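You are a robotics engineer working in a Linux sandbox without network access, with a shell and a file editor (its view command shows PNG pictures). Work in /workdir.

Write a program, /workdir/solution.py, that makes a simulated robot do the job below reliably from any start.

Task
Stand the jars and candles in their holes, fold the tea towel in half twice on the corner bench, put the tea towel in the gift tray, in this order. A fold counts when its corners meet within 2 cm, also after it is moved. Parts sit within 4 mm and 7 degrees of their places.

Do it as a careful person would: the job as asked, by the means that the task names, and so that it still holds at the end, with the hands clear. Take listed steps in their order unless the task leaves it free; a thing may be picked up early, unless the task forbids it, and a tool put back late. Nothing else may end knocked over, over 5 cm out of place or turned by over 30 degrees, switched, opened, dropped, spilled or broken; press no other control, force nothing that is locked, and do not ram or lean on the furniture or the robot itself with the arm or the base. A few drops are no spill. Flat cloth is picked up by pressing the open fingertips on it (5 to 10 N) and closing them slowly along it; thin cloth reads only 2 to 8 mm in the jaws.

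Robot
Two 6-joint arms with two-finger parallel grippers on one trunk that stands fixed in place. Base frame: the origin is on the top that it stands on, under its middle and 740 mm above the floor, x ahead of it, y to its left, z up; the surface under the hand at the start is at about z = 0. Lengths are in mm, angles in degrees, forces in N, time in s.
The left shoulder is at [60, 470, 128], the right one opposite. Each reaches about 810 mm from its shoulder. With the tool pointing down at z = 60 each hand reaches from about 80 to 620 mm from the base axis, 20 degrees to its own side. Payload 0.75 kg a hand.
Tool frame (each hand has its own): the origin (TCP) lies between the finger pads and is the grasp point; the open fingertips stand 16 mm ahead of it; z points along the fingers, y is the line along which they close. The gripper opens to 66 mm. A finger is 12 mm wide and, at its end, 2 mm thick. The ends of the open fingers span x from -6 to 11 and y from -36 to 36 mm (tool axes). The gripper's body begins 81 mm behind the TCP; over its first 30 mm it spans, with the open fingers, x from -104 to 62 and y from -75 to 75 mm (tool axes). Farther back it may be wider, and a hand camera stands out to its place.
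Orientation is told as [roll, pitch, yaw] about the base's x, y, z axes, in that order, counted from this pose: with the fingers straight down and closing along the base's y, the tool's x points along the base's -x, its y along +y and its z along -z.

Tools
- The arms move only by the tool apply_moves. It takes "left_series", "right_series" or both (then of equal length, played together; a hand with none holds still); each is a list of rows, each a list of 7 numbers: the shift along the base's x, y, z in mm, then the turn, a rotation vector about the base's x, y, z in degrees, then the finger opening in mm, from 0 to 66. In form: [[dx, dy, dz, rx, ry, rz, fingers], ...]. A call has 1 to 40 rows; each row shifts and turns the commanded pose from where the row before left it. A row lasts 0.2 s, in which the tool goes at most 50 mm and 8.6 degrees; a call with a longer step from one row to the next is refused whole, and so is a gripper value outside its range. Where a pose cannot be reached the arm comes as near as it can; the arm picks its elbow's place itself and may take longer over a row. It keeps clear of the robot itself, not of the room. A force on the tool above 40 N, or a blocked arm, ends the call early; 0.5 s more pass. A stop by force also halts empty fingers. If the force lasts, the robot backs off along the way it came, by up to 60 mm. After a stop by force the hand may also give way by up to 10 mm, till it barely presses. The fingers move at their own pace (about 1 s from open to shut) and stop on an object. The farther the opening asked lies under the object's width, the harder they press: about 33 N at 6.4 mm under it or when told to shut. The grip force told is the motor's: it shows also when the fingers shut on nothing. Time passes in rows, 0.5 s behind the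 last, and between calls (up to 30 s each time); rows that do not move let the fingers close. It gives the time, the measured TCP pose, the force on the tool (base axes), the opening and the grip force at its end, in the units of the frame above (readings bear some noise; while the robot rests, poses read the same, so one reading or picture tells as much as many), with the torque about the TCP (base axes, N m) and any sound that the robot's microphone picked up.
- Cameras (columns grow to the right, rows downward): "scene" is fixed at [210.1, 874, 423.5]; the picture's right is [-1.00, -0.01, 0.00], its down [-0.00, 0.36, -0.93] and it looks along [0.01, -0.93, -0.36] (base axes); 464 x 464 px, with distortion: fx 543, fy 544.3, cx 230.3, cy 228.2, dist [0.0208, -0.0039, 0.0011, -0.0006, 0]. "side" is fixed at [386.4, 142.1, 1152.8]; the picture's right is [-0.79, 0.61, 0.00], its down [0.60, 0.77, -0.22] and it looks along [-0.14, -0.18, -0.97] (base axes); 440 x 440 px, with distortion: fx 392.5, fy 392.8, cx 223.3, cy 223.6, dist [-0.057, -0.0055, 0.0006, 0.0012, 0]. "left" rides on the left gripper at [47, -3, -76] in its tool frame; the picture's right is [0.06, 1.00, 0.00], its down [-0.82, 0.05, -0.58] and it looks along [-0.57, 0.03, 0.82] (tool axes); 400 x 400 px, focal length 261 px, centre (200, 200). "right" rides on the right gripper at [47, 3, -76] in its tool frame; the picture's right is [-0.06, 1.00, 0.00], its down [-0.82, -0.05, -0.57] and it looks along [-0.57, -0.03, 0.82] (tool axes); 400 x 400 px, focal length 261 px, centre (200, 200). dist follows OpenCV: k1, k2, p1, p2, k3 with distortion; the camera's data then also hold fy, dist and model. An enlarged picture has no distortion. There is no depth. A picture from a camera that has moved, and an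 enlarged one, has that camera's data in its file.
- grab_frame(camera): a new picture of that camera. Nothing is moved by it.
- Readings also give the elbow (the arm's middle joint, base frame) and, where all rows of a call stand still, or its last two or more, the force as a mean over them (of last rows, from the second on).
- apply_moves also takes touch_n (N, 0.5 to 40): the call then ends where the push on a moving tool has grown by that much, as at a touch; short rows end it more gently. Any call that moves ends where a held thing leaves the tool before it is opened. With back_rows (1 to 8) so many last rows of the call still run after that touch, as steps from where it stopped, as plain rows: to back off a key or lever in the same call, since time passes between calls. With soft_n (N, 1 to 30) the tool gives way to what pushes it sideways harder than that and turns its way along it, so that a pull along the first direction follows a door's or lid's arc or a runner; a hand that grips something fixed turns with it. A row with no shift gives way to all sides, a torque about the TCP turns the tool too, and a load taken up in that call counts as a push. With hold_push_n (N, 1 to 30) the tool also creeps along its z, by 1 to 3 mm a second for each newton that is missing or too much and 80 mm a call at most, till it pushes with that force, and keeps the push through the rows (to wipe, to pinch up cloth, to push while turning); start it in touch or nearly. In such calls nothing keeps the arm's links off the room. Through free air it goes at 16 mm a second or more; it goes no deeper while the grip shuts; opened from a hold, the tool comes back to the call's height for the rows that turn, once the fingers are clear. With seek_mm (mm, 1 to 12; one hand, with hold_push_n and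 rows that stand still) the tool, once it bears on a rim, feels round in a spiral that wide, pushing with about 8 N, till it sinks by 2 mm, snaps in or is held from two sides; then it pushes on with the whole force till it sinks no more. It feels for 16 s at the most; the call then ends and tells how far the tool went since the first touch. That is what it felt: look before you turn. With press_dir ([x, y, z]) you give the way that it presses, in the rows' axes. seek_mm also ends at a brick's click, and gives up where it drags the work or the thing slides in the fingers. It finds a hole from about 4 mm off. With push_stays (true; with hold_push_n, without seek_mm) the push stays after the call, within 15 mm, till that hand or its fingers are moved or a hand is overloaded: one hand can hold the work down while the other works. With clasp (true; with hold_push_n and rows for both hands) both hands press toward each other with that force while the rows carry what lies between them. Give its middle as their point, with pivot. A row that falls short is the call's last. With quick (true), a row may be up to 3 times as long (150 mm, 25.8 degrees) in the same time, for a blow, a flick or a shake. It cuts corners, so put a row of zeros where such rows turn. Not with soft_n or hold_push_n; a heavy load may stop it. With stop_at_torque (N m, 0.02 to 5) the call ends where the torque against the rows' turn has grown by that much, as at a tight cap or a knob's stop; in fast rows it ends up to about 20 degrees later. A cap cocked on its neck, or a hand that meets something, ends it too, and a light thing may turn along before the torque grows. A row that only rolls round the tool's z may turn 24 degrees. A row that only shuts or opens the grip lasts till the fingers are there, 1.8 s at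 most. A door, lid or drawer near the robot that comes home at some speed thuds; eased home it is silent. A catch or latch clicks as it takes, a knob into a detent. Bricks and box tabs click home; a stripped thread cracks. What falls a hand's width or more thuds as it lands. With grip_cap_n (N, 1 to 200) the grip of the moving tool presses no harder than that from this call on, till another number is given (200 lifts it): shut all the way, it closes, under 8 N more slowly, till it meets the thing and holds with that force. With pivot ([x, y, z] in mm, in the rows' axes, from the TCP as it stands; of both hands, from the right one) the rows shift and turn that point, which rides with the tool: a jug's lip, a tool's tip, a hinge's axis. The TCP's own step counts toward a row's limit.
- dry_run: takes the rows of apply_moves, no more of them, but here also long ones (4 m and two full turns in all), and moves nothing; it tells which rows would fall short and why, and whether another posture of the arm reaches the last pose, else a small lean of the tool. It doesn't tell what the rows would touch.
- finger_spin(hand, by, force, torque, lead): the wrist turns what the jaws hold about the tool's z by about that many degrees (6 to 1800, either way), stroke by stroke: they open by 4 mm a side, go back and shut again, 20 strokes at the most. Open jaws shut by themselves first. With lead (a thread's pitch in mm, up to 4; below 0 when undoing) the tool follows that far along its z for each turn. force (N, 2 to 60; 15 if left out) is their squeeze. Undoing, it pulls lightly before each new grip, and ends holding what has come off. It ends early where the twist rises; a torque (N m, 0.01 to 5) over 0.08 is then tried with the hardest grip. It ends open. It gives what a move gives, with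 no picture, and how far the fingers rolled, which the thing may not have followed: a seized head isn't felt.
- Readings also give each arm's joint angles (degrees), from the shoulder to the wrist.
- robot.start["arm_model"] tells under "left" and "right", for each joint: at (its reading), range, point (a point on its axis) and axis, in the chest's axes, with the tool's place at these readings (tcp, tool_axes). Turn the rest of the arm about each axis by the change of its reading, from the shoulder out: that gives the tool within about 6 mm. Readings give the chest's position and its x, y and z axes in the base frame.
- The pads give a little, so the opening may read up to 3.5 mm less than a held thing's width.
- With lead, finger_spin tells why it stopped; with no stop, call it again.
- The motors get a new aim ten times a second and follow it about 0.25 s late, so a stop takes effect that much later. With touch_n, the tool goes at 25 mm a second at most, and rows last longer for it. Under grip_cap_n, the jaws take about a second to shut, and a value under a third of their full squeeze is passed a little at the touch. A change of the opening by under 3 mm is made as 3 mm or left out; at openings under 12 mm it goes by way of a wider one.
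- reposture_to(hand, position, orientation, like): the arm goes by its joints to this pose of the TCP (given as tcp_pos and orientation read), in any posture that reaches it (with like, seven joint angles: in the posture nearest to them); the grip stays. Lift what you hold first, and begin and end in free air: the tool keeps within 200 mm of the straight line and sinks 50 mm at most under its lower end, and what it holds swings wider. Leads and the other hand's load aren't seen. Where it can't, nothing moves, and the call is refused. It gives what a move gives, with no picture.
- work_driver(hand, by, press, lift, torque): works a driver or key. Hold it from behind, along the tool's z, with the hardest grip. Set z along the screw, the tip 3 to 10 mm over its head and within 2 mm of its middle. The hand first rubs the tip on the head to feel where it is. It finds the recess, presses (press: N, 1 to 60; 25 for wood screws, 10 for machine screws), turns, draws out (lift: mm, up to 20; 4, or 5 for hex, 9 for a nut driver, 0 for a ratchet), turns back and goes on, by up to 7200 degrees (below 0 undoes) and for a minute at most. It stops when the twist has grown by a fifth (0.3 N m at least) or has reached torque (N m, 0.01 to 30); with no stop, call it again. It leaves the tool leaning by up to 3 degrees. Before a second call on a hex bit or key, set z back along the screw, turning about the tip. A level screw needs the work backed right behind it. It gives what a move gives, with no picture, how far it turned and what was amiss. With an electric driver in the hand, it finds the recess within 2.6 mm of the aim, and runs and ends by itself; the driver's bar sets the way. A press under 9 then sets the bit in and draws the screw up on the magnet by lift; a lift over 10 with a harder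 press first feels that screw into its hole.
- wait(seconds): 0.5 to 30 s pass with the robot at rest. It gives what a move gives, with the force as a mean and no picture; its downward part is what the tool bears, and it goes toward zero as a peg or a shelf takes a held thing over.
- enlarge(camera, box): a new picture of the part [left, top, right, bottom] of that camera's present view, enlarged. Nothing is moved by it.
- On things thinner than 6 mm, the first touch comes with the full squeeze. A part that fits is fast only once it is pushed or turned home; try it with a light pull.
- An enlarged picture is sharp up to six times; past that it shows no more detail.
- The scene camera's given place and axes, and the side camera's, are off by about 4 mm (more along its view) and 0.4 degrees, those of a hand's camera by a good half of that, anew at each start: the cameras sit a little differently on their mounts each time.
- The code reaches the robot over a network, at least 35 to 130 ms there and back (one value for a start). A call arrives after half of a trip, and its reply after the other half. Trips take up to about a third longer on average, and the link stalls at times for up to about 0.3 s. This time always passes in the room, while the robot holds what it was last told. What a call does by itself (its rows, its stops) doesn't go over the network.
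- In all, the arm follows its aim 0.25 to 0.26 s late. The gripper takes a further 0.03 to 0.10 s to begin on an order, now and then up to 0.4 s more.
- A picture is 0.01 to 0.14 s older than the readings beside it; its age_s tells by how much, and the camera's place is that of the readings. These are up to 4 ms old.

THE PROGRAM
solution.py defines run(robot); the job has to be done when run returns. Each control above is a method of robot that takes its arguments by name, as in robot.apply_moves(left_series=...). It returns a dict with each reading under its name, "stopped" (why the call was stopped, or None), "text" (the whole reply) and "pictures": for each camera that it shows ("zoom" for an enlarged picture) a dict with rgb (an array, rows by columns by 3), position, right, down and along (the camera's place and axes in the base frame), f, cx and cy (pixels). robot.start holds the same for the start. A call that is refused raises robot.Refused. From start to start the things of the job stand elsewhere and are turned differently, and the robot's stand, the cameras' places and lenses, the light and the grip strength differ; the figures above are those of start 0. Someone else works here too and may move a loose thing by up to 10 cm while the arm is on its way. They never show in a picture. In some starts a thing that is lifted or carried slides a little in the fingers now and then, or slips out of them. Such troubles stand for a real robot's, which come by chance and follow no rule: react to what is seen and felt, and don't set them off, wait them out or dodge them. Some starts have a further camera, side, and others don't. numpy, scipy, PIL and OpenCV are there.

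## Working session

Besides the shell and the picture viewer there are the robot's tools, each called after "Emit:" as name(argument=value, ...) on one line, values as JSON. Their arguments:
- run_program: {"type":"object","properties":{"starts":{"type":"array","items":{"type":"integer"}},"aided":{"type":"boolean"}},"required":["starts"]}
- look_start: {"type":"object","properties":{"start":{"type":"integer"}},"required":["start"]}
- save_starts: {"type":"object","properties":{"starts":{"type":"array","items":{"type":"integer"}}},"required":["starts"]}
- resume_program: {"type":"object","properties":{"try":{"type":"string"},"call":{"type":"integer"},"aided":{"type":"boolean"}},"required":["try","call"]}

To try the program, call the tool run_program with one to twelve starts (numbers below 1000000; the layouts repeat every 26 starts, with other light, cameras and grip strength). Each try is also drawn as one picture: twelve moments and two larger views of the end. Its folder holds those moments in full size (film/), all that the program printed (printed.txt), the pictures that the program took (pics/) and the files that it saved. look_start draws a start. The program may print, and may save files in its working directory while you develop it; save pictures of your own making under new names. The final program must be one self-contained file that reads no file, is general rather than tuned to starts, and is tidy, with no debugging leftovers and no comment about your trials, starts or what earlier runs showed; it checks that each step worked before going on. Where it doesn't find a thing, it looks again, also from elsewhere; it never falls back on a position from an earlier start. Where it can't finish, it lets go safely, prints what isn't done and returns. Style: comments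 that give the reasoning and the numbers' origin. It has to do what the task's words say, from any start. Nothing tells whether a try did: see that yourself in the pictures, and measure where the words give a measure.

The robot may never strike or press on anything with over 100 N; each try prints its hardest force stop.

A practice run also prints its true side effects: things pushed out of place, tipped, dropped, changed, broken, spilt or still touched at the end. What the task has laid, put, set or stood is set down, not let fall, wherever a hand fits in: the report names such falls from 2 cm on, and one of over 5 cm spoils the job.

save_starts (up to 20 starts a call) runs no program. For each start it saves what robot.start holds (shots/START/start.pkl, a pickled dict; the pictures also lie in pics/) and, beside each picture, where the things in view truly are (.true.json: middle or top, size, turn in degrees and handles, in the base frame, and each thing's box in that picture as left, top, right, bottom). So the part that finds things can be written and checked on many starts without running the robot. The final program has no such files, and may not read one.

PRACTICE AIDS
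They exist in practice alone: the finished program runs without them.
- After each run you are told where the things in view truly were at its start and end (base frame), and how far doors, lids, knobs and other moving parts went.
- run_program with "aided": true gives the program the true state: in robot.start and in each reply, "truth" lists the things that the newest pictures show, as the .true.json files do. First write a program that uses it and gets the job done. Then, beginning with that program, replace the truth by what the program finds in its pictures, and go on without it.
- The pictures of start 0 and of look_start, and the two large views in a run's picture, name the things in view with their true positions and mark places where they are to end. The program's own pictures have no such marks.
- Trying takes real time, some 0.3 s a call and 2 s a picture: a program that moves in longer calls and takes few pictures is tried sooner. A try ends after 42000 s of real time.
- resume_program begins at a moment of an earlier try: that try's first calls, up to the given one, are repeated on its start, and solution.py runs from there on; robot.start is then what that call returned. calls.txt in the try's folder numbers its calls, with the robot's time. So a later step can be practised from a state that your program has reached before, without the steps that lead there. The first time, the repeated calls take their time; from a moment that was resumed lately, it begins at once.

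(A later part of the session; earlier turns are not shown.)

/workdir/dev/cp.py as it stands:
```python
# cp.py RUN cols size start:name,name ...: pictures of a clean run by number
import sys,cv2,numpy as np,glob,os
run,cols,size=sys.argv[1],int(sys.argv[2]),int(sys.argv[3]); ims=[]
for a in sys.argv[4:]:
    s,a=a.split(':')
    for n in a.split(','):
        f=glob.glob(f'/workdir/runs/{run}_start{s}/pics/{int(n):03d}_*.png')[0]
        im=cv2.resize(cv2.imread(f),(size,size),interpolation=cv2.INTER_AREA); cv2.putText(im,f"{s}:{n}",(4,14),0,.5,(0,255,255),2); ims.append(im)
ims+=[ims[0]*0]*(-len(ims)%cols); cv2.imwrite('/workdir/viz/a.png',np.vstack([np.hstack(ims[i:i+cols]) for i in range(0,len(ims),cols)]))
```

View /workdir/viz/a.png

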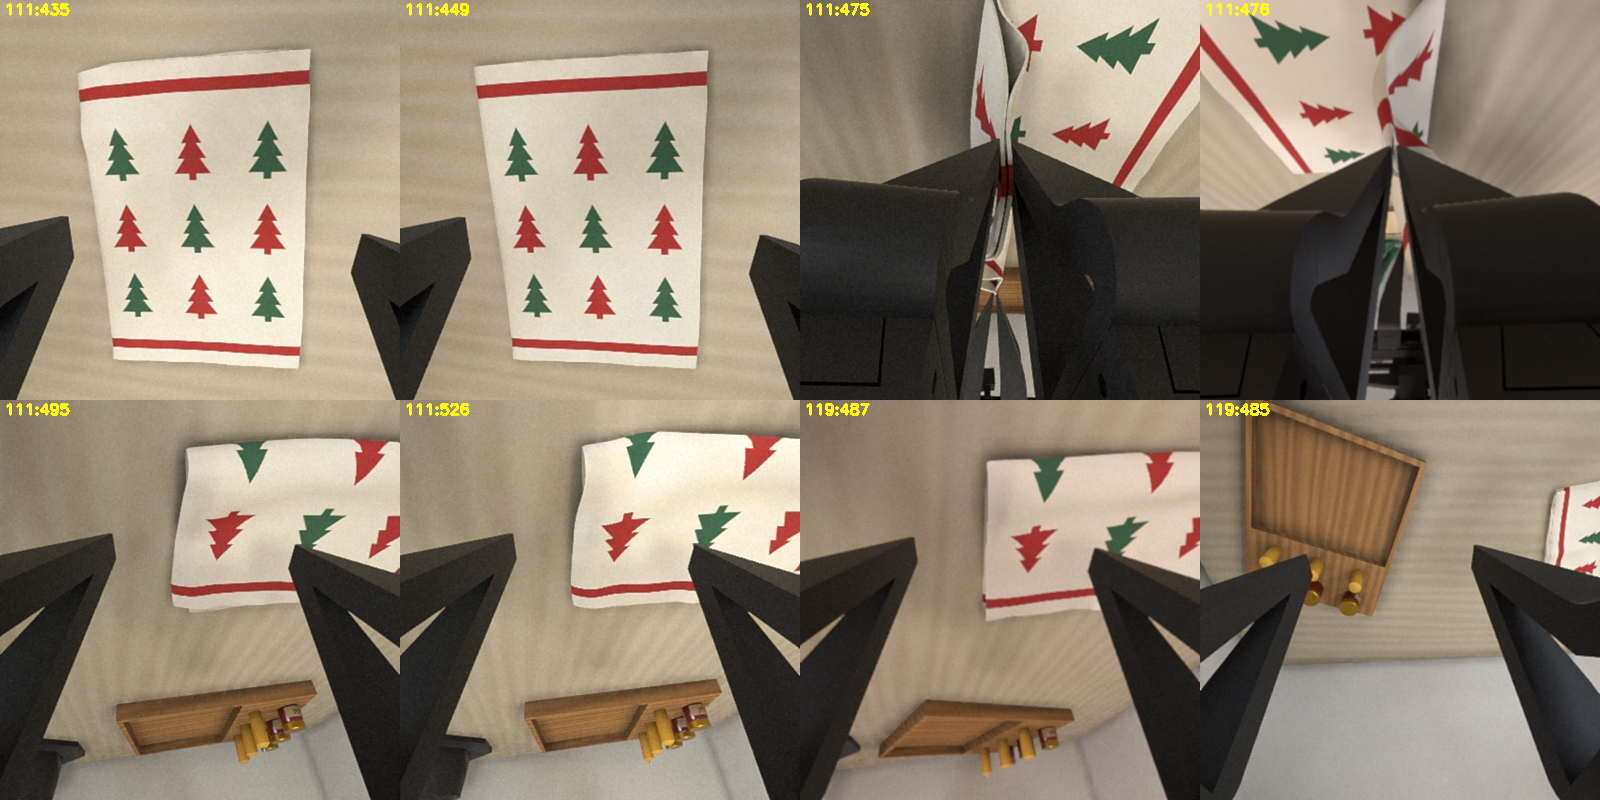

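```bash
cd /workdir; cat src/70_cloth_sight.py; grep -n "def shifts_seen" -B32 -A22 src/80_spread.py
```

```text
# ---------------------------------------------------------------- seeing the towel

# The towel and its print, measured in pictures: a stripe along each long edge, and six columns
# of three trees between them, which all point across the towel the same way.
LENGTH, WIDTH = 390.0, 270.0
STRIPE_INSET, STRIPE_WIDTH = 18.6, 10.0
TREE_COLUMNS, TREE_ROWS = 32.5 + 65.0 * np.arange(6), -68.5 + 66.0 * np.arange(3)
HALF_TREE = np.array([[26, 0], [11, 8.7], [10.4, 4.4], [-1, 12.3], [-1.7, 6.9], [-13.8, 16], [-13.7, 3.3], [-19, 3.1]])
TREE = np.vstack([HALF_TREE, HALF_TREE[:0:-1] * [1, -1]])
TREE_AREA = 665.0


def border(mask):
    """The cells along the mask's longest outline, anticlockwise."""
    return max(cv2.findContours(mask.astype(np.uint8), cv2.RETR_EXTERNAL, cv2.CHAIN_APPROX_NONE)[0], key=len)[::-1, 0]


def smooth_mean(image, weight, sigma):
    """The weighted mean around each cell; worked out at an eighth of the size, for speed."""
    small = lambda full: blur(cv2.resize(full.astype(np.float32), None, fx=1 / 8, fy=1 / 8,
                                         interpolation=cv2.INTER_AREA), sigma / 8)
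    overall = (image * weight).sum() / max(weight.sum(), 1)
    return cv2.resize((small(image * weight) + 1e-3 * overall) / (small(weight) + 1e-3), image.shape[::-1])


def cloth_colours(picture, plan, height):
    """Per cell: how white it is (0 on the bench, 1 on the towel), and whether it is red or green."""
    seen = plan.draw(picture.lens, shrink(picture.free, 2), height) > 0.99
    warmth, yellow, redness, light = (plan.draw(picture.lens, channel, height) for channel in (
        blur(picture.warmth, 0.6), picture.yellow, picture.redness, picture.light))
    red = seen & (yellow < -0.45) & (redness > 0.4) & (light > 14)
    green = seen & (yellow > 0.25) & (redness < -0.22) & (warmth < 0) & (light > 14)
    pale = seen & (abs(yellow) < 0.15) & (abs(warmth) < 0.25) & (light > 45)
    # White and bench differ little, and by the light: both are measured here, in and around the
    # print, from which hardly any white lies farther than 40 mm.
    away = distance_to((red | green) & (blur(pale, 12) > 0.3))
    plain, white = pale & (away > 40) & (abs(warmth) < 0.09), pale & (away > 6) & (away < 12)
    blue = plan.draw(picture.lens, blur(picture.rgb[..., 2], 0.5), height)

    def toward_white(channel, bench, usual):
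        above = channel - smooth_mean(channel, bench, 40)
        return above / (max(np.median(above[white]), usual / 2) if white.sum() > 300 else usual)

    cool = toward_white(-warmth, plain & (warmth > smooth_mean(warmth, plain, 40) - 0.04), 0.1)
    bright = toward_white(np.log(blue + 3), plain & (blue > 0.97 * smooth_mean(blue, plain, 40)), 0.3)
    # Shade warms the white, yet leaves it brighter than the bench; only folds are darker than that.
    # Where it is overexposed, it has no colour to go by.
    whiteness = np.maximum(cool, (cool + np.minimum(bright, 1)) / 2) * (pale & (away < 75))
    whiteness[seen & (light > 245) & (bright > 0.6) & (away < 40)] = 1
    # Both inks are dark in blue, and their true edge lies halfway down to that.
    dark = seen & (blue < 0.62 * cv2.dilate(cv2.erode(blue, disc(1)), disc(7)))
    red, green = (shrink(ink, 2) | dark & grow(ink, 2) for ink in (red, green))
    return np.dstack([whiteness.astype(np.float16), red, green]), seen


class Cloth:
    """The towel from above, at 1 mm a cell.

    Each cell comes from the picture that shows it finest, or from the `favoured` hand's if that shows it."""

    plan = Plan((20, -620), (640, 480), 1.0)

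    def __init__(self, pictures, height=2.0, favoured=None):
        colours, best = np.zeros(self.plan.shape + (3,), np.float16), np.zeros(self.plan.shape, np.float32)
        for picture in pictures:
            if not hasattr(picture, "drawn"):
                drawn, seen = cloth_colours(picture, self.plan, height)
                x, y, rise = picture.lens.place - height * UP
                squared = (self.plan.xy[:1, :, 0] - x) ** 2 + (self.plan.xy[:, :1, 1] - y) ** 2 + rise ** 2
                picture.drawn = drawn, seen * (picture.lens.focal * rise / squared).astype(np.float32)
            fineness = picture.drawn[1] * (100 if picture.hand == favoured else 1)
            colours[fineness > best] = picture.drawn[0][fineness > best]
            best = np.maximum(best, fineness)
        self.pictures = pictures
        self.seen = best > 0
        white, red, green = np.moveaxis(colours > 0.5, -1, 0)
        white = grow(shrink(white, 1), 1)
        ink = (red | green) & grow(white, 20)
        whole = pieces(grow(shrink(shrink(grow(white | ink, 5), 5), 2), 2), 2000)
        whole = max(whole, key=lambda piece: min((piece & ink).sum(), (piece & white).sum()), default=white & False)
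        self.mask = ndimage.binary_fill_holes(whole)
        self.red, self.ink = red & grow(self.mask, 2), ink & grow(self.mask, 2)

    def at(self, mask, points):
        return sample(mask.astype(np.float32), self.plan.cell(points))

    def distance(self, points):
        return sample(distance_to(self.mask), self.plan.cell(points), 200.0)

    @property
    def middle(self):
        return vec(self.plan.xy[self.mask].mean(0), 0)

    @property
    def rim(self):
        return raised(self.plan.place(border(self.mask)), 0)

    def farthest_from(self, place):
        rim = self.rim
        return rim[np.linalg.norm(rim - place, axis=1).argmax()]

    @property
    def span(self):
        end = self.farthest_from(self.middle)
        return norm(self.farthest_from(end) - end)

    @property
    def whole(self):
        return self.mask.any() and not (grow(self.mask, 5) & ~self.seen).any()

    def shift_from(self, earlier, place, within=16):
        """How far the print around that place lies beside where an earlier view has it; None if it does not match.

        Unlike the finding of trees, this works on rippled cloth too."""
        def window(mask, half):
            return cv2.getRectSubPix(blur(mask, 1.0), (2 * half + 1,) * 2, tuple(self.plan.cell(place)))

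        nearness = np.exp(-(np.mgrid[-100:101, -100:101] ** 2).sum(0) / 90 ** 2).astype(np.float32)
        weight, ink = nearness * window(shrink(self.seen, 3), 100), window(self.ink, 100)
        misfits = cv2.matchTemplate(window(earlier.ink, 100 + within), ink, cv2.TM_SQDIFF, mask=weight)
        misfit, _, best, _ = cv2.minMaxLoc(misfits)
        # A true match leaves a misfit of 0.1 to 0.4 of the print, a false one 0.85 or more.
        return vec(within - vec(best), 0) if misfit < 0.7 * ((weight * ink) ** 2).sum() else None

    def stripes(self):
        """The red that has smooth sides, as a tree has not, or is longer than a tree."""
        found = np.zeros_like(self.red)
        for piece in pieces(self.red, 150):
            cells = np.argwhere(piece).astype(np.float32)
            _, sides, _ = cv2.minAreaRect(cells)
            thick = distance_to(~piece).max()
            if max(sides) > 58 or (max(sides) > 26 and thick < 8 and len(cells) > 1.45 * thick * max(sides)):
                found |= piece
        return found

    def trees(self):
        """Place and heading of each tree that shows whole and undistorted, so on flat cloth."""
        stencil = Plan((-45, -45), (45, 45), 0.5)
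        shape = cv2.fillPoly(np.zeros(stencil.shape, np.float32), [stencil.cell(TREE).round().astype(np.int32)], 1)
        found = []
        for piece in pieces(self.ink, 0.7 * TREE_AREA):
            points = self.plan.xy[piece]
            if len(points) > 1.5 * TREE_AREA:
                continue
            middle = points.mean(0)
            inside = lambda angle: sample(shape, stencil.cell((points - middle) @ turn_z(angle)[:2, :2])).sum()
            angle = max(range(0, 360, 6), key=inside)
            angle = max(range(angle - 4, angle + 5), key=inside)
            if inside(angle) > 0.7 * (len(points) + TREE_AREA - inside(angle)):
                found.append((vec(middle, 0), angle))
        return found

    def trace_stripe(self, start, way):
        """The stripe's middle line in steps of 5 mm, as far as it is even and nearly straight."""
        line, offsets, red = [start], np.arange(-12, 12.1, 0.5), self.red.astype(np.float32)
        while len(line) < LENGTH / 5:
            ahead, across = line[-1] + 5 * way, np.cross(UP, way)
            runs, _ = ndimage.label(sample(red, self.plan.cell(ahead + offsets[:, None] * across)) > 0.5)
            run = offsets[runs == runs[len(runs) // 2]]
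            if not runs[len(runs) // 2] or abs(np.ptp(run) - STRIPE_WIDTH) > 3.5 or abs(run.mean()) > 2:
                break
            line.append(ahead + run.mean() * across)
            way = unit(2 * way + unit(line[-1] - line[max(len(line) - 4, 0)]))
        return np.array(line)

    def stripe_lines(self):
        """The middle lines of the even stretches of stripe."""
        red, lines = self.plan.xy[self.red], []
        seeds = self.plan.xy[self.stripes() & (abs(distance_to(~self.red) - STRIPE_WIDTH / 2) < 1.2)]
        while len(seeds):
            seed = seeds[len(seeds) // 2]
            near = red[np.linalg.norm(red - seed, axis=1) < 14]
            start, way = vec(near.mean(0), 0), vec(np.linalg.eigh(np.cov(near.T))[1][:, 1], 0)
            line = np.vstack([self.trace_stripe(start, -way)[:0:-1], self.trace_stripe(start, way)])
            seeds = seeds[np.linalg.norm(seeds[:, None] - np.vstack([seed, line[:, :2]]), axis=2).min(1) > 8]
            if len(line) > 6:
                lines.append(line)
        return lines

    def reach(self, start, way):
        """How far the cloth goes on from `start`."""
        on_cloth = self.at(self.mask, start + np.arange(0, 150, 0.5)[:, None] * way) > 0.5
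        return 0.5 * np.cumprod(on_cloth).sum()

    def corners(self):
        """The ends of those stripes that have their hem open beside them and run out at the outline."""
        found = []
        for whole, order, side in product(self.stripe_lines(), (1, -1), (1, -1)):
            line = whole[::order]
            ways = ndimage.uniform_filter1d(np.gradient(line, axis=0), 5, axis=0, mode="nearest") / 5
            cloth = lambda inward: self.at(self.mask, line + inward * side * np.cross(UP, ways)) > 0.5
            hem_open = np.convolve(cloth(-10) & cloth(24) & ~cloth(-26), np.ones(4), "valid") == 4
            if hem_open.any():
                first = hem_open.argmax()
                behind = [self.reach(line[first] + inward * side * np.cross(UP, ways[first]), -ways[first])
                          for inward in (-10, 0, 20, 40)]
                square = behind[1] < 22 and abs(behind[0] - behind[1]) < 6
                start = behind[1] if square else max(behind)
                if start < 90:
                    found.append(Corner(line[first:], start, side, square))
        return found


class Corner:
    """A corner with its stripe, which lies open from `start` to `length` mm from the towel's end.

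    `side` is 1 if the towel lies to the left of that stripe, else -1."""

    def __init__(self, line, start, side, square):
        self.line, self.start, self.side, self.square = line, start, side, square
        self.run = start + vec(0, np.cumsum(np.linalg.norm(np.diff(line, axis=0), axis=1)))
        self.length = self.run[-1]
        self.merit = min(self.length - start, 110) - 0.5 * start + 30 * square

    def on_line(self, u):
        return vec([np.interp(u, self.run, column) for column in self.line.T])

    def way(self, u=0.0):
        u = min(max(u, self.start + 15), self.length - 15)
        return unit(self.on_line(u + 15) - self.on_line(u - 15))

    def at(self, u, inward=0.0):
        way = self.way(u)
        return self.on_line(u) + min(u - self.start, 0) * way + inward * self.side * np.cross(UP, way)


def open_corners(cloth):
    """The corners that either hand sees; raised cloth hides some of them from the other one."""
    found = [corner for hand in HANDS for corner in Cloth(cloth.pictures, favoured=hand).corners()]
    found.sort(key=lambda corner: -corner.merit)
    return [corner for i, corner in enumerate(found)
            if all(norm(corner.at(0) - better.at(0)) > 25 or corner.side != better.side for better in found[:i])]


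class Layer:
    """A flat stretch of the towel in its own measures: u from one end, v from its middle line."""

    def __init__(self, own, places):
        self.own, self.places = own, places
        a, b = own - own.mean(0), (places - places.mean(0))[:, :2]
        self.angle = heading(((a * b).sum(), (a[:, 0] * b[:, 1] - a[:, 1] * b[:, 0]).sum()))
        self.u, self.v = toward(self.angle), toward(self.angle + 90)
        # The weave shears by a few degrees; that is allowed for as far as the trees tell of it.
        rigid = np.array([self.u, self.v])
        self.weave = rigid + np.linalg.solve(a.T @ a + 2000 * np.eye(2), a.T @ (raised(b, 0) - a @ rigid))
        self.origin = places.mean(0) - own.mean(0) @ self.weave
        self.misfit = places - self.origin - own @ self.weave
        self.shear = wrap(heading(self.weave[0]) - heading(self.weave[1]) + 90)
        # How much of a corner at u = 0 is missing from the outline, once that has been measured.
        self.ear = 0.0

    def counted_from(self, u):
        return Layer(self.own - [u, 0], self.places)

    def face_up(self, cloth):
        """The trees are red and green by turns. On the face they point left, seen from the end with red corners."""
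        turns = np.round(self.own[:, 0] / np.diff(TREE_COLUMNS)[0] - 0.5) + (abs(self.own[:, 1]) < 30)
        red_corners = ((cloth.at(cloth.red, self.places) - 0.5) * (-1) ** turns).sum() > 0
        return red_corners == (self.own[0, 1] in TREE_ROWS)

    def shift_at(self, place, trees, within):
        """How far the layer has moved at that place, by these trees as seen anew; None if none is its own."""
        pairs = [(old, new - old, wrap(2 * (angle - heading(self.weave[1]))) / 2)
                 for new, angle in trees for old in self.places if norm(new - old) < within]
        if not pairs:
            return None
        olds, shifts, turns = map(np.array, zip(*pairs))
        weights = (np.linalg.norm(olds - place, axis=1) + 30) ** -3
        weights /= weights.sum()
        levers = olds - weights @ olds
        # A tree's heading tells as much about a turn as its place does on a lever of 25 mm.
        moments = np.cross(levers, shifts)[:, 2] + 25 ** 2 * np.radians(turns)
        turned = weights @ moments / (weights @ (levers ** 2).sum(1) + 25 ** 2)
        return weights @ shifts + turned * np.cross(UP, place - weights @ olds)

    def at(self, u, v):
        """Where that point of the cloth lies, going mostly by the trees nearest to it."""
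        own = np.stack(np.broadcast_arrays(u, v), -1)
        weights = (((own[..., None, :] - self.own) ** 2).sum(-1) + 30 ** 2) ** -2.0
        return self.origin + own @ self.weave + weights @ self.misfit / weights.sum(-1)[..., None]


def top_layer(cloth, way):
    """The largest set of trees that stand as printed, as a layer whose u runs most nearly along `way`.

    Its first column is taken for the towel's first."""
    trees = cloth.trees()
    places = np.array([place for place, _ in trees])
    pitch = vec(np.diff(TREE_COLUMNS)[0], np.diff(TREE_ROWS)[0])
    best = []
    for first, (_, angle) in enumerate(trees):
        alike = np.array([abs(wrap(other - angle)) < 15 for _, other in trees])
        grid, across = {first: np.zeros(2)}, angle
        # Grown from tree to neighbouring tree, so that a slight bend does not add up.
        for _ in range(6):
            for known, new in product(list(grid), np.flatnonzero(alike)):
                step = (places[new] - places[known]) @ np.array([toward(across - 90), toward(across)]).T
                cells = np.round(step / pitch)
                if new not in grid and abs(cells).max() == 1 and norm(step - cells * pitch) < 6 + 2 * (len(grid) < 2):
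                    grid[new] = grid[known] + cells
            if len(grid) > 1:
                across = Layer(np.array(list(grid.values())) * pitch, places[list(grid)]).angle + 90
        best = max(best, list(grid.items()), key=len)
    if len(best) < 2:
        return None
    cells, places = np.array([cell for _, cell in best]), places[[index for index, _ in best]]
    cells -= cells.min(0)
    if cells[:, 1].max() > 2:
        return None

    def stripes_shown(layer):
        return sum(cloth.at(cloth.red, layer.at(np.arange(10, 180, 5), side * (WIDTH / 2 - STRIPE_INSET))).mean()
                   for side in (1, -1))

    sign = np.sign(Layer(cells * pitch, places).u @ way)
    us = TREE_COLUMNS[0] + (sign * cells[:, 0] - (sign * cells[:, 0]).min()) * pitch[0]
    return max((Layer(np.c_[us, sign * TREE_ROWS[cells[:, 1].astype(int) + row]], places)
                for row in range(3 - int(cells[:, 1].max()))), key=stripes_shown)
43-            middle = self.lane_middle + [x, y, 0]
44-            self.body.travel({hand: looking_at(hand, middle + [-60, 130 * SIDE[hand], 380],
45-                                               middle + [80, 50 * SIDE[hand], 0], 180 - 15 * SIDE[hand])
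46-                              for hand in HANDS}, opening=66)
47-            pictures += [self.eyes.look(hand) for hand in HANDS]
48-            for picture in pictures[-2:]:
49-                self.site.notice(picture)
50-            cloth = Cloth(pictures, height)
51-            if cloth.whole:
52-                return Cloth(pictures + [self.eyes.look(hand, cloth.rim[::20], 50) for hand in HANDS], height)
53-        raise Trouble("the tea towel is not to be seen")
54-
55-    def look_over(self, hand, points):
56-        """An enlarged picture of these points from above."""
57-        def score(pose):
58-            steepness, in_view = -pose[1][2, 2], self.eyes.room_in_view(hand, pose, points)
59-            return (20 * min(joint_margin(hand, *pose) - 3, 0) - 2 * overreach(hand, *pose)
60-                    + 40 * steepness + min(in_view, 25) - 0.05 * abs(joints(hand, *pose)[5]))
61-
62-        middle = np.mean(points, axis=0)
63-        homeward = toward(heading(SHOULDER[hand] - middle))
64-        poses = [looking_at(hand, middle + back * homeward + height * UP, middle, facing)
65-                 for facing in range(0, 360, 15) for back, height in ((30, 330), (50, 390), (110, 400))]
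66-        self.body.travel({hand: max(poses, key=score), OTHER[hand]: parked(OTHER[hand])}, opening=66)
67-        return self.eyes.look(hand, points, 15)
68-
69-    def view(self, hand, height=3.0):
70-        return Cloth([self.eyes.look(hand)], height)
71-
72-    def views(self):
73-        return {hand: self.view(hand) for hand in HANDS}
74-
75:    def shifts_seen(self, views, layers, places, within):
76-        """How far each hand sees the towel lie beside its layer, at its place; None where it cannot tell."""
77-        return {hand: layers[hand].shift_at(places[hand], views[hand].trees(), within) for hand in views}
78-
79-    def sight(self, poses, layers, places):
80-        """The shifts as seen from these poses close above the towel.
81-
82-        From the height of an overview the two hands disagree by up to 10 mm."""
83-        self.body.travel(poses, opening=66, height=120)
84-        shifts = self.shifts_seen(self.views(), layers, places, 16)
85-        if any(shift is None for shift in shifts.values()):
86-            raise Slip
87-        return shifts
88-
89-    def touch_down(self, poses, opening, push, rows=3):
90-        """Sets the fingertips on the cloth from above, in one steady descent so that both bear."""
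91-        body = self.body
92-        for hand in HANDS:
93-            if hand not in poses and body.arm[hand].place[2] > 100 and abs(body.arm[hand].place[1]) < 300:
94-                body.park([hand])
95-        body.travel({hand: lifted(pose, 50) for hand, pose in poses.items()}, opening=opening, height=120)
96-        body.follow({hand: [lifted(pose, 16)] for hand, pose in poses.items()}, speed=100)
97-        body.follow({hand: [lifted(pose, -1)] for hand, pose in poses.items()}, speed=40, bearing=True)
```

```bash
cd /workdir; cat src/30_picture.py src/45_eyes.py src/50_survey.py
```

```text
# ---------------------------------------------------------------- pictures

def blur(image, sigma):
    return cv2.GaussianBlur(image.astype(np.float32), (0, 0), sigma)


def sample(image, pixels, outside=0.0):
    """The image's values at the (column, row) pairs in `pixels`."""
    shape = pixels.shape[:-1]
    flat = np.nan_to_num(pixels.reshape(-1, 2), nan=-9.0)
    return ndimage.map_coordinates(image, flat.T[::-1], order=1, cval=outside, output=float).reshape(shape)


def disc(radius):
    return cv2.getStructuringElement(cv2.MORPH_ELLIPSE, (2 * int(radius) + 1,) * 2)


def grow(mask, radius):
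    return cv2.dilate(mask.astype(np.uint8), disc(radius)) > 0


def shrink(mask, radius):
    return cv2.erode(mask.astype(np.uint8), disc(radius)) > 0


def pieces(mask, least):
    """The mask's connected pieces of at least that many cells, largest first."""
    count, labels, stats, _ = cv2.connectedComponentsWithStats(mask.astype(np.uint8), connectivity=8)
    return [labels == i for i in sorted(range(1, count), key=lambda i: -stats[i, 4]) if stats[i, 4] >= least]


def distance_to(mask):
    return cv2.distanceTransform((~mask).astype(np.uint8), cv2.DIST_L2, 5)


class Lens:
    """A pinhole camera; the columns of `axes` are its right, down and along."""

    def __init__(self, place, axes, focal, centre):
        self.place, self.axes, self.focal, self.centre = place, axes, focal, centre

    def moved(self, change):
        """This camera turned about itself by change[:3] and shifted by change[3:]."""
        return Lens(self.place + change[3:], turn(change[:3]) @ self.axes, self.focal, self.centre)

    def pixels(self, points):
        seen = (points - self.place) @ self.axes
        depth = np.where(seen[..., 2:] > 1, seen[..., 2:], np.nan)
        return self.focal * seen[..., :2] / depth + self.centre

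    def rays(self, pixels):
        flat = (np.asarray(pixels, float) - self.centre) / self.focal
        return np.concatenate([flat, np.ones_like(flat[..., :1])], -1) @ self.axes.T

    def on_level(self, pixels, height):
        """Where the pixels' rays meet the level plane at that height."""
        rays = self.rays(pixels)
        return self.place + rays * (height - self.place[2]) / np.minimum(rays[..., 2:], -1e-6)


class Plan:
    """A level grid over part of the bench: x runs along its columns, y along its rows."""

    def __init__(self, low, high, step):
        self.low, self.step = vec(low[:2]), step
        self.xy = np.dstack(np.meshgrid(np.arange(low[0], high[0], step), np.arange(low[1], high[1], step)))
        self.shape = self.xy.shape[:2]

    def points(self, height):
        return np.dstack([self.xy, np.full(self.shape, float(height))])

    def draw(self, lens, image, height):
        """A picture's channel as it would look from above if all lay at that height."""
        seen = lens.axes.T @ np.c_[self.step * np.eye(3, 2), vec(self.low, height) - lens.place]
        warp = np.c_[lens.focal * np.eye(3, 2), vec(lens.centre, 1)] @ seen
        drawn = cv2.warpPerspective(image.astype(np.float32), warp, self.shape[::-1],
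                                    flags=cv2.INTER_LINEAR | cv2.WARP_INVERSE_MAP)
        rows, columns = np.indices(self.shape, sparse=True)
        behind_camera = seen[2, 0] * columns < 1 - seen[2, 1] * rows - seen[2, 2]
        drawn[behind_camera] = 0
        return drawn

    def cell(self, points):
        return (np.asarray(points)[..., :2] - self.low) / self.step

    def place(self, cells):
        return np.asarray(cells) * self.step + self.low


# One finger's outline as the hand camera sees it, in tool axes, with the jaws shut; measured
# in pictures: its flank, its end and its inner edge. The hull encloses all of it that shows.
FINGER_OUTLINE = np.array([[11.7, 4.0, 4.0], [8.8, 0.2, 16.0], [-1.4, 0.2, 16.0], [-9.0, 2.4, -4.0]])
FINGER_HULL = np.array([[10, -0.5, 17], [-2.5, -0.5, 17], [10, 3, 17], [-33, 7, -62], [22, 4, -30],
                        [23, 25, -30], [-33, 36, -62]], float)


class Picture:
    """A hand camera's picture with its true pose and its colours told apart.

    Colours are logarithms of channel ratios, counted from the bench's own tint, so that they
    depend neither on shade nor on the camera's colour cast. Measured this way, `warmth` (red to
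    blue) is -0.1 on the towel's white, 0 on the bench, 0.2 on the board and 0.7 on the tray;
    `yellow` (green to blue, less red to green) is 0 on all these, 0.5 on wax, over 0.7 on
    lids and below -0.5 on red."""

    def __init__(self, hand, rgb, lens, tool, opening, tint=None):
        self.hand, self.lens, self.tool = hand, lens, tool
        self.rgb = rgb.astype(np.float32)
        self.free = ~self.fingers(opening)
        log = np.log(blur(self.rgb, 0.9) + 3)
        ratios = np.dstack([log[..., 0] - log[..., 1], log[..., 1] - log[..., 2]])
        self.tint = self.bench_tint(ratios) if tint is None else tint
        red, green = np.moveaxis(ratios - self.tint, -1, 0).astype(np.float32)
        self.warmth, self.yellow, self.redness = red + green, green - red, red
        self.light = blur(self.rgb[..., :2].mean(2), 0.6)

    def fingers(self, opening):
        place, axes = self.tool
        mask = np.zeros(self.rgb.shape[:2], np.uint8)
        for side in (1, -1):
            corners = (FINGER_HULL + [0, opening / 2, 0]) * [1, side, 1]
            pixels = self.lens.pixels(corners @ axes.T + place)
            cv2.fillConvexPoly(mask, cv2.convexHull(np.round(pixels).astype(np.int32)), 1)
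        return mask > 0

    def bench_tint(self, ratios):
        """The commonest pale, warm tint among the pixels that fall on the bench."""
        rows, columns = np.indices(self.free.shape)
        spots = self.lens.on_level(np.dstack([columns, rows]), 0)
        use = self.free & (self.rgb.min(2) > 45) & (abs(spots[..., 0] - 280) < 300) & (abs(spots[..., 1]) < 560)
        counts, reds, greens = np.histogram2d(*ratios[use].T, bins=110, range=[[-0.2, 0.24], [-0.1, 0.34]])
        peak = np.unravel_index(blur(counts, 4).argmax(), counts.shape)
        return vec(reds[peak[0]], greens[peak[1]]) + 0.002

    @property
    def wood(self):
        return self.free & (self.warmth > 0.38) & (abs(self.yellow - 0.04) < 0.2) & (self.light > 12)

    @property
    def bench(self):
        return self.free & (abs(self.warmth - 0.02) < 0.07) & (abs(self.yellow) < 0.1) & (self.light > 35)

    @property
    def gold(self):
        # A lid's highlight runs over the red channel's range, and so looks less warm than it is.
        warm = (self.redness > -0.12) & (self.warmth > 0.5) | (self.rgb[..., 0] > 240)
        return (self.free | (self.light > 30)) & (self.yellow > 0.28) & warm

    @property
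    def jam(self):
        return self.free & (self.yellow < -0.3) & (self.redness > 0.35)

    @property
    def goldness(self):
        """Linear in the pixel's mix, like `woodiness`: 0 on bench and wood, above 0 on wax and lids."""
        red, green, blue = np.moveaxis(blur(self.rgb, 0.6), -1, 0)
        excess = green - np.sqrt(red * blue) * np.exp((self.tint[1] - self.tint[0]) / 2)
        return np.clip(excess, 0, 25) * ((self.redness > -0.2) | (red > 240))

    @property
    def woodiness(self):
        """Linear in the pixel's mix, so that it places edges truly: 0 on the bench, however shaded."""
        return blur(self.rgb[..., 0] - self.rgb[..., 2] * np.exp(self.tint.sum()), 0.6)


def find_edges(image, pixels, normals, span, floor):
    """Along each normal, the offset within `span` pixels where the image rises most steeply."""
    offsets = np.arange(-span, span + 0.01, 0.25)
    line = pixels[:, None] + offsets[:, None] * normals[:, None]
    rise = (sample(image, line + 0.8 * normals[:, None], np.nan)
            - sample(image, line - 0.8 * normals[:, None], np.nan))
    best = np.nan_to_num(rise, nan=-1e9).argmax(1)
    steepest = rise[np.arange(len(best)), best]
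    return offsets[best], (steepest > floor) & (best > 0) & (best < len(offsets) - 1) & ~np.isnan(rise).any(1)


def fit_edges(outline, measure, start, spread, spans):
    """Fits a model's parameters so that its outline lies on the picture's edges.

    outline(x) gives the outline's pixels and those of points just beside them, along the
    outline and across it; measure(pixels, normals, span) gives offsets and their validity;
    `spread` is how far each parameter may be expected from `start`.
    Gives the parameters, their information matrix and which points lie on an edge."""
    x = vec(start)
    for span in spans:
        pixels, along, across = outline(x)
        normals = (along - pixels)[:, ::-1] * [1, -1]
        normals /= np.linalg.norm(normals, axis=1, keepdims=True) + 1e-9
        normals *= np.sign(((across - pixels) * normals).sum(1))[:, None]
        offsets, valid = measure(pixels, normals, span)
        edges = (pixels + offsets[:, None] * normals)[valid]

        def misfit(x):
            return np.nan_to_num(((outline(x)[0][valid] - edges) * normals[valid]).sum(1))

        scale = max(0.5, span / 5)
        for _ in range(4):
            error = misfit(x)
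            slopes = np.array([misfit(x + d) - error for d in np.diag(np.full(len(x), 1e-2))]).T / 1e-2
            weighted = slopes.T / (scale ** 2 + error ** 2)
            information = weighted @ slopes
            prior = np.diag(1 / vec(spread) ** 2)
            x = x - np.linalg.solve(information + prior, weighted @ error + prior @ (x - start))
    valid[valid] = abs(misfit(x)) < 1.0
    return x, information, valid


def camera_offset(picture):
    """How far the camera sits from its told place on the hand (tool axes), from the open fingers."""
    place, axes = picture.tool
    points, along, across = [], [], []
    for side in (1, -1):
        corners = (FINGER_OUTLINE + [0, 33, 0]) * [1, side, 1]
        for a, b, outward in zip(corners, corners[1:], ([0, 0, 1], [0, -side, 0], [0, -side, 0])):
            for share in np.linspace(0.15, 0.85, 12):
                points.append(a + share * (b - a))
                along.append(unit(b - a))
                across.append(outward)
    points, along, across = (np.array(v) @ axes.T for v in (points, along, across))
    points = points + place

    def outline(offset):
        lens = picture.lens.moved(vec(0, 0, 0, axes @ offset))
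        return lens.pixels(points), lens.pixels(points + along), lens.pixels(points + across)

    # The fingers are dark and without colour: all else is brighter in at least one channel.
    bright = np.minimum(blur(picture.rgb.max(2), 0.6), 130)
    offset, _, on_edge = fit_edges(outline, lambda *at: find_edges(bright, *at, floor=8),
                                   np.zeros(3), [3, 3, 3], (16, 10, 5, 3))
    return offset, on_edge.mean()


# ---------------------------------------------------------------- the hand cameras

CAMERA_PLACE = {LEFT: vec(47, -3, -76), RIGHT: vec(47, 3, -76)}
# The middle of what the open fingers leave clear in a hand camera's picture, in tool axes.
CLEAR_VIEW = unit(vec(-0.38, 0, 0.92))


def looking_at(hand, eye, target, facing):
    """The tool pose with the camera at `eye` and `target` in clear view, its far side toward `facing`."""
    axes = tool_axes(facing)
    now, wanted = axes @ CLEAR_VIEW, unit(target - eye)
    axes = turn(unit(np.cross(now, wanted)) * np.degrees(np.arccos(np.clip(now @ wanted, -1, 1)))) @ axes
    return eye - axes @ CAMERA_PLACE[hand], axes


class Eyes:
    """Takes the hand cameras' pictures, and keeps the tray and the arms' errors up to date by them."""

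    def __init__(self, body):
        self.body, self.robot = body, body.robot
        self.survey = Survey(body)
        self.mount, self.room, self.tint = {}, {}, dict.fromkeys(HANDS)
        for hand in HANDS:
            shot = self.robot.start["pictures"][hand]
            told = Rotation.from_matrix(np.array([shot["right"], shot["down"], shot["along"]]).T).as_matrix()
            self.mount[hand] = [CAMERA_PLACE[hand].copy(), body.arm[hand].read_axes.T @ told]
            picture = self.picture(hand, shot)
            self.measure_mount(picture)
            clear = np.pad(~picture.fingers(66), 1)
            self.room[hand] = (distance_to(~clear) - distance_to(clear))[1:-1, 1:-1]

    @property
    def tray(self):
        return self.survey.tray

    def measure_mount(self, picture):
        offset, share = camera_offset(picture)
        if share > 0.7:
            self.mount[picture.hand][0] += offset
        return share > 0.7

    def lens(self, hand, tool, shot):
        (place, axes), (mount_place, mount_axes) = tool, self.mount[hand]
        return Lens(place + axes @ mount_place, axes @ mount_axes, shot["f"], vec(shot["cx"], shot["cy"]))

    def picture(self, hand, shot):
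        arm = self.body.arm[hand]
        picture = Picture(hand, shot["rgb"], self.lens(hand, arm.pose, shot), arm.pose, arm.opening, self.tint[hand])
        picture.shot, picture.read_pose = shot, (arm.read_place, arm.read_axes)
        return picture

    def refresh(self, picture):
        picture.tool = self.body.arm[picture.hand].bias.true_pose(*picture.read_pose)
        picture.lens = self.lens(picture.hand, picture.tool, picture.shot)

    def look(self, hand, points=None, margin=0.0):
        """A new picture; with `points`, enlarged to hold them and `margin` mm around them."""
        if points is not None:
            shot = self.robot.start["pictures"][hand]
            size = shot["rgb"].shape[0]
            lens = self.lens(hand, self.body.arm[hand].pose, shot)
            around = np.reshape(points, (-1, 1, 3)) + margin * raised(circle(8), 0)
            pixels = np.clip(np.nan_to_num(lens.pixels(around.reshape(-1, 3))), 0, size)
            low, high = pixels.min(0), pixels.max(0)
            side = int(np.clip((high - low).max(), size / 5, size))
            left, top = np.clip((low + high - side) / 2, 0, size - side).astype(int).tolist()
            if side < 0.9 * size:
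                reply = self.robot.enlarge(camera=hand, box=[left, top, left + side, top + side])
                return self.picture(hand, reply["pictures"]["zoom"])
        return self.picture(hand, self.robot.grab_frame(camera=hand)["pictures"][hand])

    def room_in_view(self, hand, pose, points):
        """How many pixels the worst of `points` would lie clear of the open fingers and the picture's rim."""
        lens = self.lens(hand, pose, self.robot.start["pictures"][hand])
        return sample(self.room[hand], lens.pixels(np.array(points)), -300.0).min()

    def look_at_tray(self, hand):
        corners = TRAY_HALF * [[1, 1], [1, -1], [-1, -1], [-1, 1]]
        return self.look(hand, self.tray.to_base(corners, TRAY_TOP), 40)

    def track_tray(self, picture, least=60):
        """Learns from a picture that shows the tray where it is expected; says whether it did."""
        spread = np.sqrt(np.diag(self.survey.doubt(picture)))
        fit = lambda start: fit_tray(picture, self.tray, 3 * spread + [1, 1, 1, 5, 5, 5], (12, 9, 6, 4, 2.5), start)
        best = fit(np.zeros(6))
        if best[3] < 0.9:
            best = max(best, fit(self.aim_at_tray(picture, self.tray)), key=lambda result: result[2])
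        change, information, count, share = best
        if count < least or share < 0.62 or self.survey.surprise(picture, change, information) > 40:
            return False
        self.survey.learn(picture, change, information)
        self.refresh(picture)
        return True

    @staticmethod
    def aim_at_tray(picture, tray):
        """The camera's turn that best lays the tray's outline over the wood in the picture."""
        own = Plan(-TRAY_HALF + 4, TRAY_HALF, 10.0).xy.reshape(-1, 2)
        points = tray.to_base(own, TRAY_TOP)
        rim, outward = box_sides(0, TRAY_HALF, 20)
        around = tray.to_base(rim + 14 * outward, TRAY_TOP / 2)
        wood = blur(1.0 * picture.wood - picture.bench, 1.5)

        def score(turned):
            lens = picture.lens.moved(vec(picture.lens.axes @ turned, 0, 0, 0))
            return sample(wood, lens.pixels(points)).sum() - 2 * sample(wood, lens.pixels(around)).sum()

        best = np.zeros(3)
        for step, count in ((2.0, 4), (0.7, 2)):
            steps = step * np.arange(-count, count + 1)
            best = max((best + change for change in product(steps, steps, (-1.5 * step, 0, 1.5 * step))), key=score)
        return vec(picture.lens.axes @ best, 0, 0, 0)

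    def find_tray(self, picture):
        """Looks for the tray anywhere in the picture; says whether it was found."""
        fits = []
        for pose in search_tray(picture):
            _, _, count, share = fit = fit_tray(picture, Tray(pose), [3, 3, 3, 25, 25, 12], (12, 9, 6, 4, 2.5))
            if count > 90 and share > 0.68:
                fits.append((count * share ** 2, pose, fit))
        if not fits:
            return False
        _, pose, (change, information, _, _) = max(fits, key=lambda entry: entry[0])
        self.survey.restart_tray(pose)
        self.survey.learn(picture, change, information)
        self.refresh(picture)
        return True


# ---------------------------------------------------------------- finding the tray and the arms' errors

# Places of the camera, and rolls of the wrist, from which each hand looks at the tray. They
# spread over the postures in which the hand will work.
SURVEY_VIEWS = {
    RIGHT: [((330, -330, 300), 80), ((250, -230, 260), 0), ((330, -200, 300), -80), ((240, -120, 300), -130)],
    LEFT: [((300, 180, 330), -100), ((380, 60, 300), -50), ((270, 30, 220), 0), ((380, 60, 300), 60),
           ((280, 160, 300), 110)]}
OVERVIEWS = [((270, -330, 380), 0), ((250, -200, 380), 0), ((270, -450, 380), 0), ((330, -300, 330), -40)]


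def view_pose(hand, eye, target, roll):
    """The reachable way of looking at `target` from near `eye` with the wrist nearest to `roll`."""
    for pull in (0, 0.15, 0.3, 0.5):
        nearer = eye + pull * vec((target - eye)[:2], 0)
        poses = [looking_at(hand, nearer, target, facing) for facing in range(0, 360, 10)]
        poses = [pose for pose in poses if joint_margin(hand, *pose) > 3]
        if poses:
            return min(poses, key=lambda pose: abs(joints(hand, *pose)[5] - roll))
    return None


def locate_tray(body, eyes):
    for place, yaw in OVERVIEWS:
        body.travel({RIGHT: (vec(place), tool_axes(yaw))}, opening=66)
        picture = eyes.look(RIGHT)
        if eyes.tint[RIGHT] is None:
            eyes.tint[RIGHT] = picture.tint
        if eyes.find_tray(picture):
            return
    raise Trouble("the gift tray is not to be seen")


def survey_arms(body, eyes):
    body.park([LEFT], opening=66)
    eyes.tint[LEFT] = eyes.look(LEFT).tint
    locate_tray(body, eyes)
    for hand in (RIGHT, LEFT):
        for eye, roll in SURVEY_VIEWS[hand]:
            pose = view_pose(hand, vec(eye), vec(eyes.tray.pose[:2], TRAY_TOP), roll)
            if pose is not None:
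                body.travel({hand: pose})
                eyes.track_tray(eyes.look_at_tray(hand))
        body.park([hand])
```

```bash
cd /workdir; cat src/40_tray.py src/52_tray_move.py; ls runs/163_start115/pics | grep png | tail -10 | tr '\n' ' '; python3 dev/cp.py 163 4 400 115:$(ls runs/163_start115/pics | grep png | tail -8 | cut -d_ -f1 | paste -sd,)
```

```text
# ---------------------------------------------------------------- the gift tray

# Measured in pictures, in the tray's own frame: x across it, y toward the holes.
TRAY_HALF, TRAY_TOP, TRAY_FLOOR = vec(128, 155), 24.0, 6.0
TRAY_CORNERS = TRAY_HALF * [[1, 1], [1, -1], [-1, -1], [-1, 1]]
BAY_MIDDLE, BAY_HALF = vec(0, -57), vec(120, 90)
JAR, CANDLE = "jar", "candle"
HOLE_RADIUS = {JAR: 19.5, CANDLE: 11.5}
HOLES = [(kind, vec(x, y)) for kind, y in ((JAR, 122), (CANDLE, 62)) for x in (-75, 0, 75)]


def box_sides(middle, half, count):
    """Points along a rectangle's sides and the outward normal at each."""
    points, normals = [], []
    for normal in ((1, 0), (0, 1), (-1, 0), (0, -1)):
        for share in np.linspace(-0.95, 0.95, count):
            points.append(middle + half * (vec(normal) + share * vec(normal[::-1])))
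            normals.append(normal)
    return np.array(points), np.array(normals, float)


def circle(count):
    angles = np.linspace(0, 2 * np.pi, count, endpoint=False)
    return np.stack([np.cos(angles), np.sin(angles)], 1)


def raised(points, height):
    points = np.asarray(points, float)
    return np.concatenate([points[..., :2], np.broadcast_to(height, points.shape[:-1])[..., None]], -1)


class Tray:
    """The tray's pose on the bench: x, y and yaw."""

    def __init__(self, pose):
        self.pose = vec(pose)

    def to_base(self, points, height):
        return raised(points, height) @ turn_z(self.pose[2]).T + vec(self.pose[:2], 0)

    def to_own(self, points):
        return ((raised(points, 0) - vec(self.pose[:2], 0)) @ turn_z(self.pose[2]))[..., :2]

    def distance(self, points, middle=0.0, half=TRAY_HALF):
        """Level distance from the tray's outline, or from another box in it; below 0 inside."""
        return box_distance(self.to_own(points) - middle, half)


def box_distance(points, half):
    beyond = abs(points) - half
    return np.linalg.norm(np.maximum(beyond, 0), axis=-1) + np.minimum(beyond.max(-1), 0)


def search_tray(picture):
    """Rough tray poses, best first: its outline must hold the wood, and its holes be dark."""
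    plan = Plan((-80, -860), (800, 300), 4.0)
    wood = plan.draw(picture.lens, picture.wood, TRAY_TOP)
    bench = plan.draw(picture.lens, picture.bench, TRAY_TOP)
    if wood.sum() * plan.step ** 2 < 12000:
        return []
    light = plan.draw(picture.lens, np.log(picture.light + 5), TRAY_TOP)
    usual = blur(light * wood, 7) / (blur(wood, 7) + 1e-3)
    dark = blur(np.clip(usual - light, -0.1, 0.5) * (wood > 0.9), 1.0)
    reach = 56
    pattern = Plan((-reach * plan.step,) * 2, ((reach + 1) * plan.step,) * 2, plan.step)
    found = []
    for yaw in range(0, 360, 4):
        own = Tray((0, 0, yaw)).to_own(pattern.xy)
        rim = box_distance(own, TRAY_HALF)
        bay = box_distance(own - BAY_MIDDLE, BAY_HALF)
        holes = np.min([np.linalg.norm(own - at, axis=2) - HOLE_RADIUS[kind] for kind, at in HOLES], axis=0)
        shaded = 1.0 * (holes < 0) + 0.5 * ((bay < 0) & (bay > -12)) - 0.25 * ((holes > 3) & (bay > 3) & (rim < 0))
        score = sum(cv2.matchTemplate(image, weight.astype(np.float32), cv2.TM_CCORR)
                    for image, weight in ((wood - bench, rim < 0), (dark, 12 * shaded)))
        _, best, _, cell = cv2.minMaxLoc(score)
        found.append((best, vec(plan.place(vec(cell) + reach), yaw)))
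    found.sort(key=lambda entry: -entry[0])
    distinct = []
    for _, pose in found:
        if all(abs(wrap(pose[2] - other[2])) > 40 for other in distinct):
            distinct.append(pose)
    return distinct[:4]


def fit_tray(picture, tray, spread, spans, start=np.zeros(6)):
    """The camera's turn and shift that lay the tray's outline and holes on the picture's edges.

    Gives that change, its information matrix, the number of points that lie on an edge, and
    their share of those that are in view."""
    ring = circle(32)
    inner = [box_sides(BAY_MIDDLE, BAY_HALF, 20)] + [(at + HOLE_RADIUS[kind] * ring, ring) for kind, at in HOLES]
    outer, outward = box_sides(0, TRAY_HALF, 24)
    # Where the camera faces a side of the tray, the outline against the bench is its foot.
    facing = ((tray.to_own(picture.lens.place) - outer) * outward).sum(1) > 0
    own = np.vstack([outer] + [points for points, _ in inner])
    normals = np.vstack([-outward] + [normals for _, normals in inner])
    is_outer = np.arange(len(own)) < len(outer)
    heights = np.full(len(own), TRAY_TOP)
    heights[:len(outer)][facing] = 0
    points = [tray.to_base(own + step, heights) for step in (0, normals[:, ::-1] * [1, -1], normals)]
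    wood, woodiness = picture.wood, picture.woodiness
    red = blur(picture.rgb[..., 0], 0.6)
    plain = grow(wood, 1) | grow(picture.free & (abs(picture.warmth - 0.1) < 0.15), 2) & picture.free
    in_view = np.zeros(len(own), bool)

    def outline(change):
        lens = picture.lens.moved(change)
        return [lens.pixels(p) for p in points]

    def measure(pixels, across, span):
        offsets, valid = find_edges(red, pixels, across, span, 5)
        offsets[is_outer], valid[is_outer] = find_edges(woodiness, pixels[is_outer], across[is_outer], span, 10)
        before, behind = (pixels + (offsets + step)[:, None] * across for step in (-3, 3))
        clear = (sample(wood, behind) > 0.9) & (np.where(is_outer, sample(plain, before), sample(wood, before)) > 0.9)
        in_view[:] = (sample(wood | picture.bench, pixels - 3 * across) > 0.9) & (
            sample(wood | picture.bench, pixels + 3 * across) > 0.9)
        return offsets, valid & clear

    change, information, on_edge = fit_edges(outline, measure, start, spread, spans)
    return change, information, int(on_edge.sum()), (on_edge & in_view).sum() / max(in_view.sum(), 1)


class Survey:
    """A Kalman filter over both arms' hidden errors and the tray's pose, fed by views of the tray."""

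    # What the model of the arms leaves unexplained in one view: degrees, then mm.
    VIEW_NOISE = np.diag(vec([0.15] * 3, [0.6] * 3) ** 2)

    def __init__(self, body):
        self.bias = {hand: body.arm[hand].bias for hand in HANDS}
        self.tray = None
        self.covariance = np.diag(vec(PoseBias.SPREAD, PoseBias.SPREAD, 0, 0, 0) ** 2)

    def loosen_tray(self, shift, yaw):
        self.covariance[-3:, -3:] += np.diag(vec(shift, shift, yaw) ** 2)

    def restart_tray(self, pose):
        self.tray = Tray(pose)
        self.covariance[-3:], self.covariance[:, -3:] = 0, 0
        self.loosen_tray(60, 20)

    def slopes(self, picture):
        """How the camera's pose, taken relative to the tray, follows the filter's state."""
        size = len(PoseBias.SPREAD)
        effect = self.bias[picture.hand].effect(*picture.read_pose)
        effect[3:] += np.radians(cross_matrix(picture.tool[0] - picture.lens.place)) @ effect[:3]
        slopes = np.zeros((6, len(self.covariance)))
        first = HANDS.index(picture.hand) * size
        slopes[:, first:first + size] = effect
        slopes[3:5, -3:-1] = -np.eye(2)
        slopes[:, -1] = -vec(UP, np.radians(np.cross(UP, picture.lens.place - vec(self.tray.pose[:2], 0))))
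        return slopes

    def doubt(self, picture):
        slopes = self.slopes(picture)
        return slopes @ self.covariance @ slopes.T + self.VIEW_NOISE

    def surprise(self, picture, change, information):
        return float(change @ np.linalg.solve(self.doubt(picture) + self.noise(information), change))

    @staticmethod
    def noise(information):
        # Neighbouring edge points err together, so they are worth less than their number.
        return np.linalg.inv(information / 3 + np.diag(1 / vec([8] * 3, [80] * 3) ** 2))

    def learn(self, picture, change, information):
        slopes = self.slopes(picture)
        gain = self.covariance @ slopes.T @ np.linalg.inv(self.doubt(picture) + self.noise(information))
        self.covariance -= gain @ slopes @ self.covariance
        self.covariance = (self.covariance + self.covariance.T) / 2
        step = gain @ change
        for hand, terms in zip(HANDS, np.split(step[:-3], 2)):
            self.bias[hand].terms += terms
        self.tray.pose += step[-3:]


# ---------------------------------------------------------------- moving the tray

# For each wall of the bay, in the tray's frame: where the open fingers bear on it, its outward
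# direction, and the ways in which the tray follows from there without turning or slipping off.
PULLS = [(vec(0, 33), 90, (60, 75, 90, 105, 120)), (vec(0, -147), 270, (255, 270, 285)),
         (vec(120, -7), 0, (0, -15, -30)), (vec(-120, -7), 180, (180, 195, 210))]
# The nearest walls seen stand this far ahead and to the right.
WALL_X, WALL_Y = 640.0, -615.0
# The middle of the fingertips' ends, in tool axes.
TIP = vec(3.7, 0, FINGERTIP)


def tip_at(place, axes):
    return vec(place) - axes @ TIP, axes


def lifted(pose, by):
    return pose[0] + by * UP, pose[1]


def pull_tray(body, eyes, cost):
    """Hooks the right hand's fingers into the bay and draws the tray to where `cost` of it is least."""
    for _ in range(4):
        tray, choices = eyes.tray, []
        for (spot, wall, angles), facing, length in product(PULLS, (0, 180), range(20, 261, 10)):
            # The fingertips pass over a folded towel in the bay, and still reach 9 mm below the rim.
            out, axes = toward(tray.pose[2] + wall), tool_axes(tray.pose[2] + wall + facing)
            hook = tray.to_base(spot, 15) - 9 * out
            for angle in angles:
                way = toward(tray.pose[2] + angle)
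                # The soft arm trails by some 6 mm under the tray's drag.
                path = [tip_at(place, axes) for place in (hook - 10 * out, hook, hook + (length + 6) * way)]
                margin = min(joint_margin(RIGHT, *pose) for pose in (lifted(path[0], 80), *path))
                choices.append((cost(Tray(tray.pose + length * way)) + 0.1 * length + 10 * max(4 - margin, 0)
                                + 0.02 * facing * -out[1], path, out))
        best, path, out = min(choices, key=lambda choice: choice[0])
        if best > cost(tray) - 20:
            return
        body.travel({RIGHT: lifted(path[0], 45), LEFT: parked(LEFT)}, opening=66)
        body.settle({RIGHT: lifted(path[0], 22)}, speed=80)
        if not body.move(RIGHT, *path[0], speed=40, touch_n=10):
            body.follow({RIGHT: path[1:]}, speed=70, bearing=True)
        arm = body.arm[RIGHT]
        body.follow({RIGHT: [(arm.place - 6 * out + rise * UP, arm.axes) for rise in (0, 100)]}, speed=100)
        locate_tray(body, eyes)


def draw_tray_aside(body, eyes, leftmost):
    """Draws the tray aside till all of it lies to the right of `leftmost`, as far as there is room."""
    def cost(tray):
        corners = tray.to_base(TRAY_CORNERS, 0)
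        holes = tray.to_base([at for _, at in HOLES], 0)
        # The right arm's foot reaches to x = 170; a hand over a hole stands out by 125 mm.
        beyond = vec(175 - corners[:, 0].min(), corners[:, 0].max() - WALL_X + 25,
                     WALL_Y + 45 - corners[:, 1].min(), WALL_Y + 130 - holes[:, 1].min())
        return max(corners[:, 1].max() - leftmost, 0) + 3 * np.maximum(beyond, 0).sum()

    if eyes.tray.to_base(TRAY_CORNERS, 0)[:, 1].max() > leftmost + 20:
        pull_tray(body, eyes, cost)
605_right.png 613_zoom.png 621_right.png 623_right.png 631_right.png 633_right.png 635_right.png 637_right.png 646_right.png 648_right.png 
```

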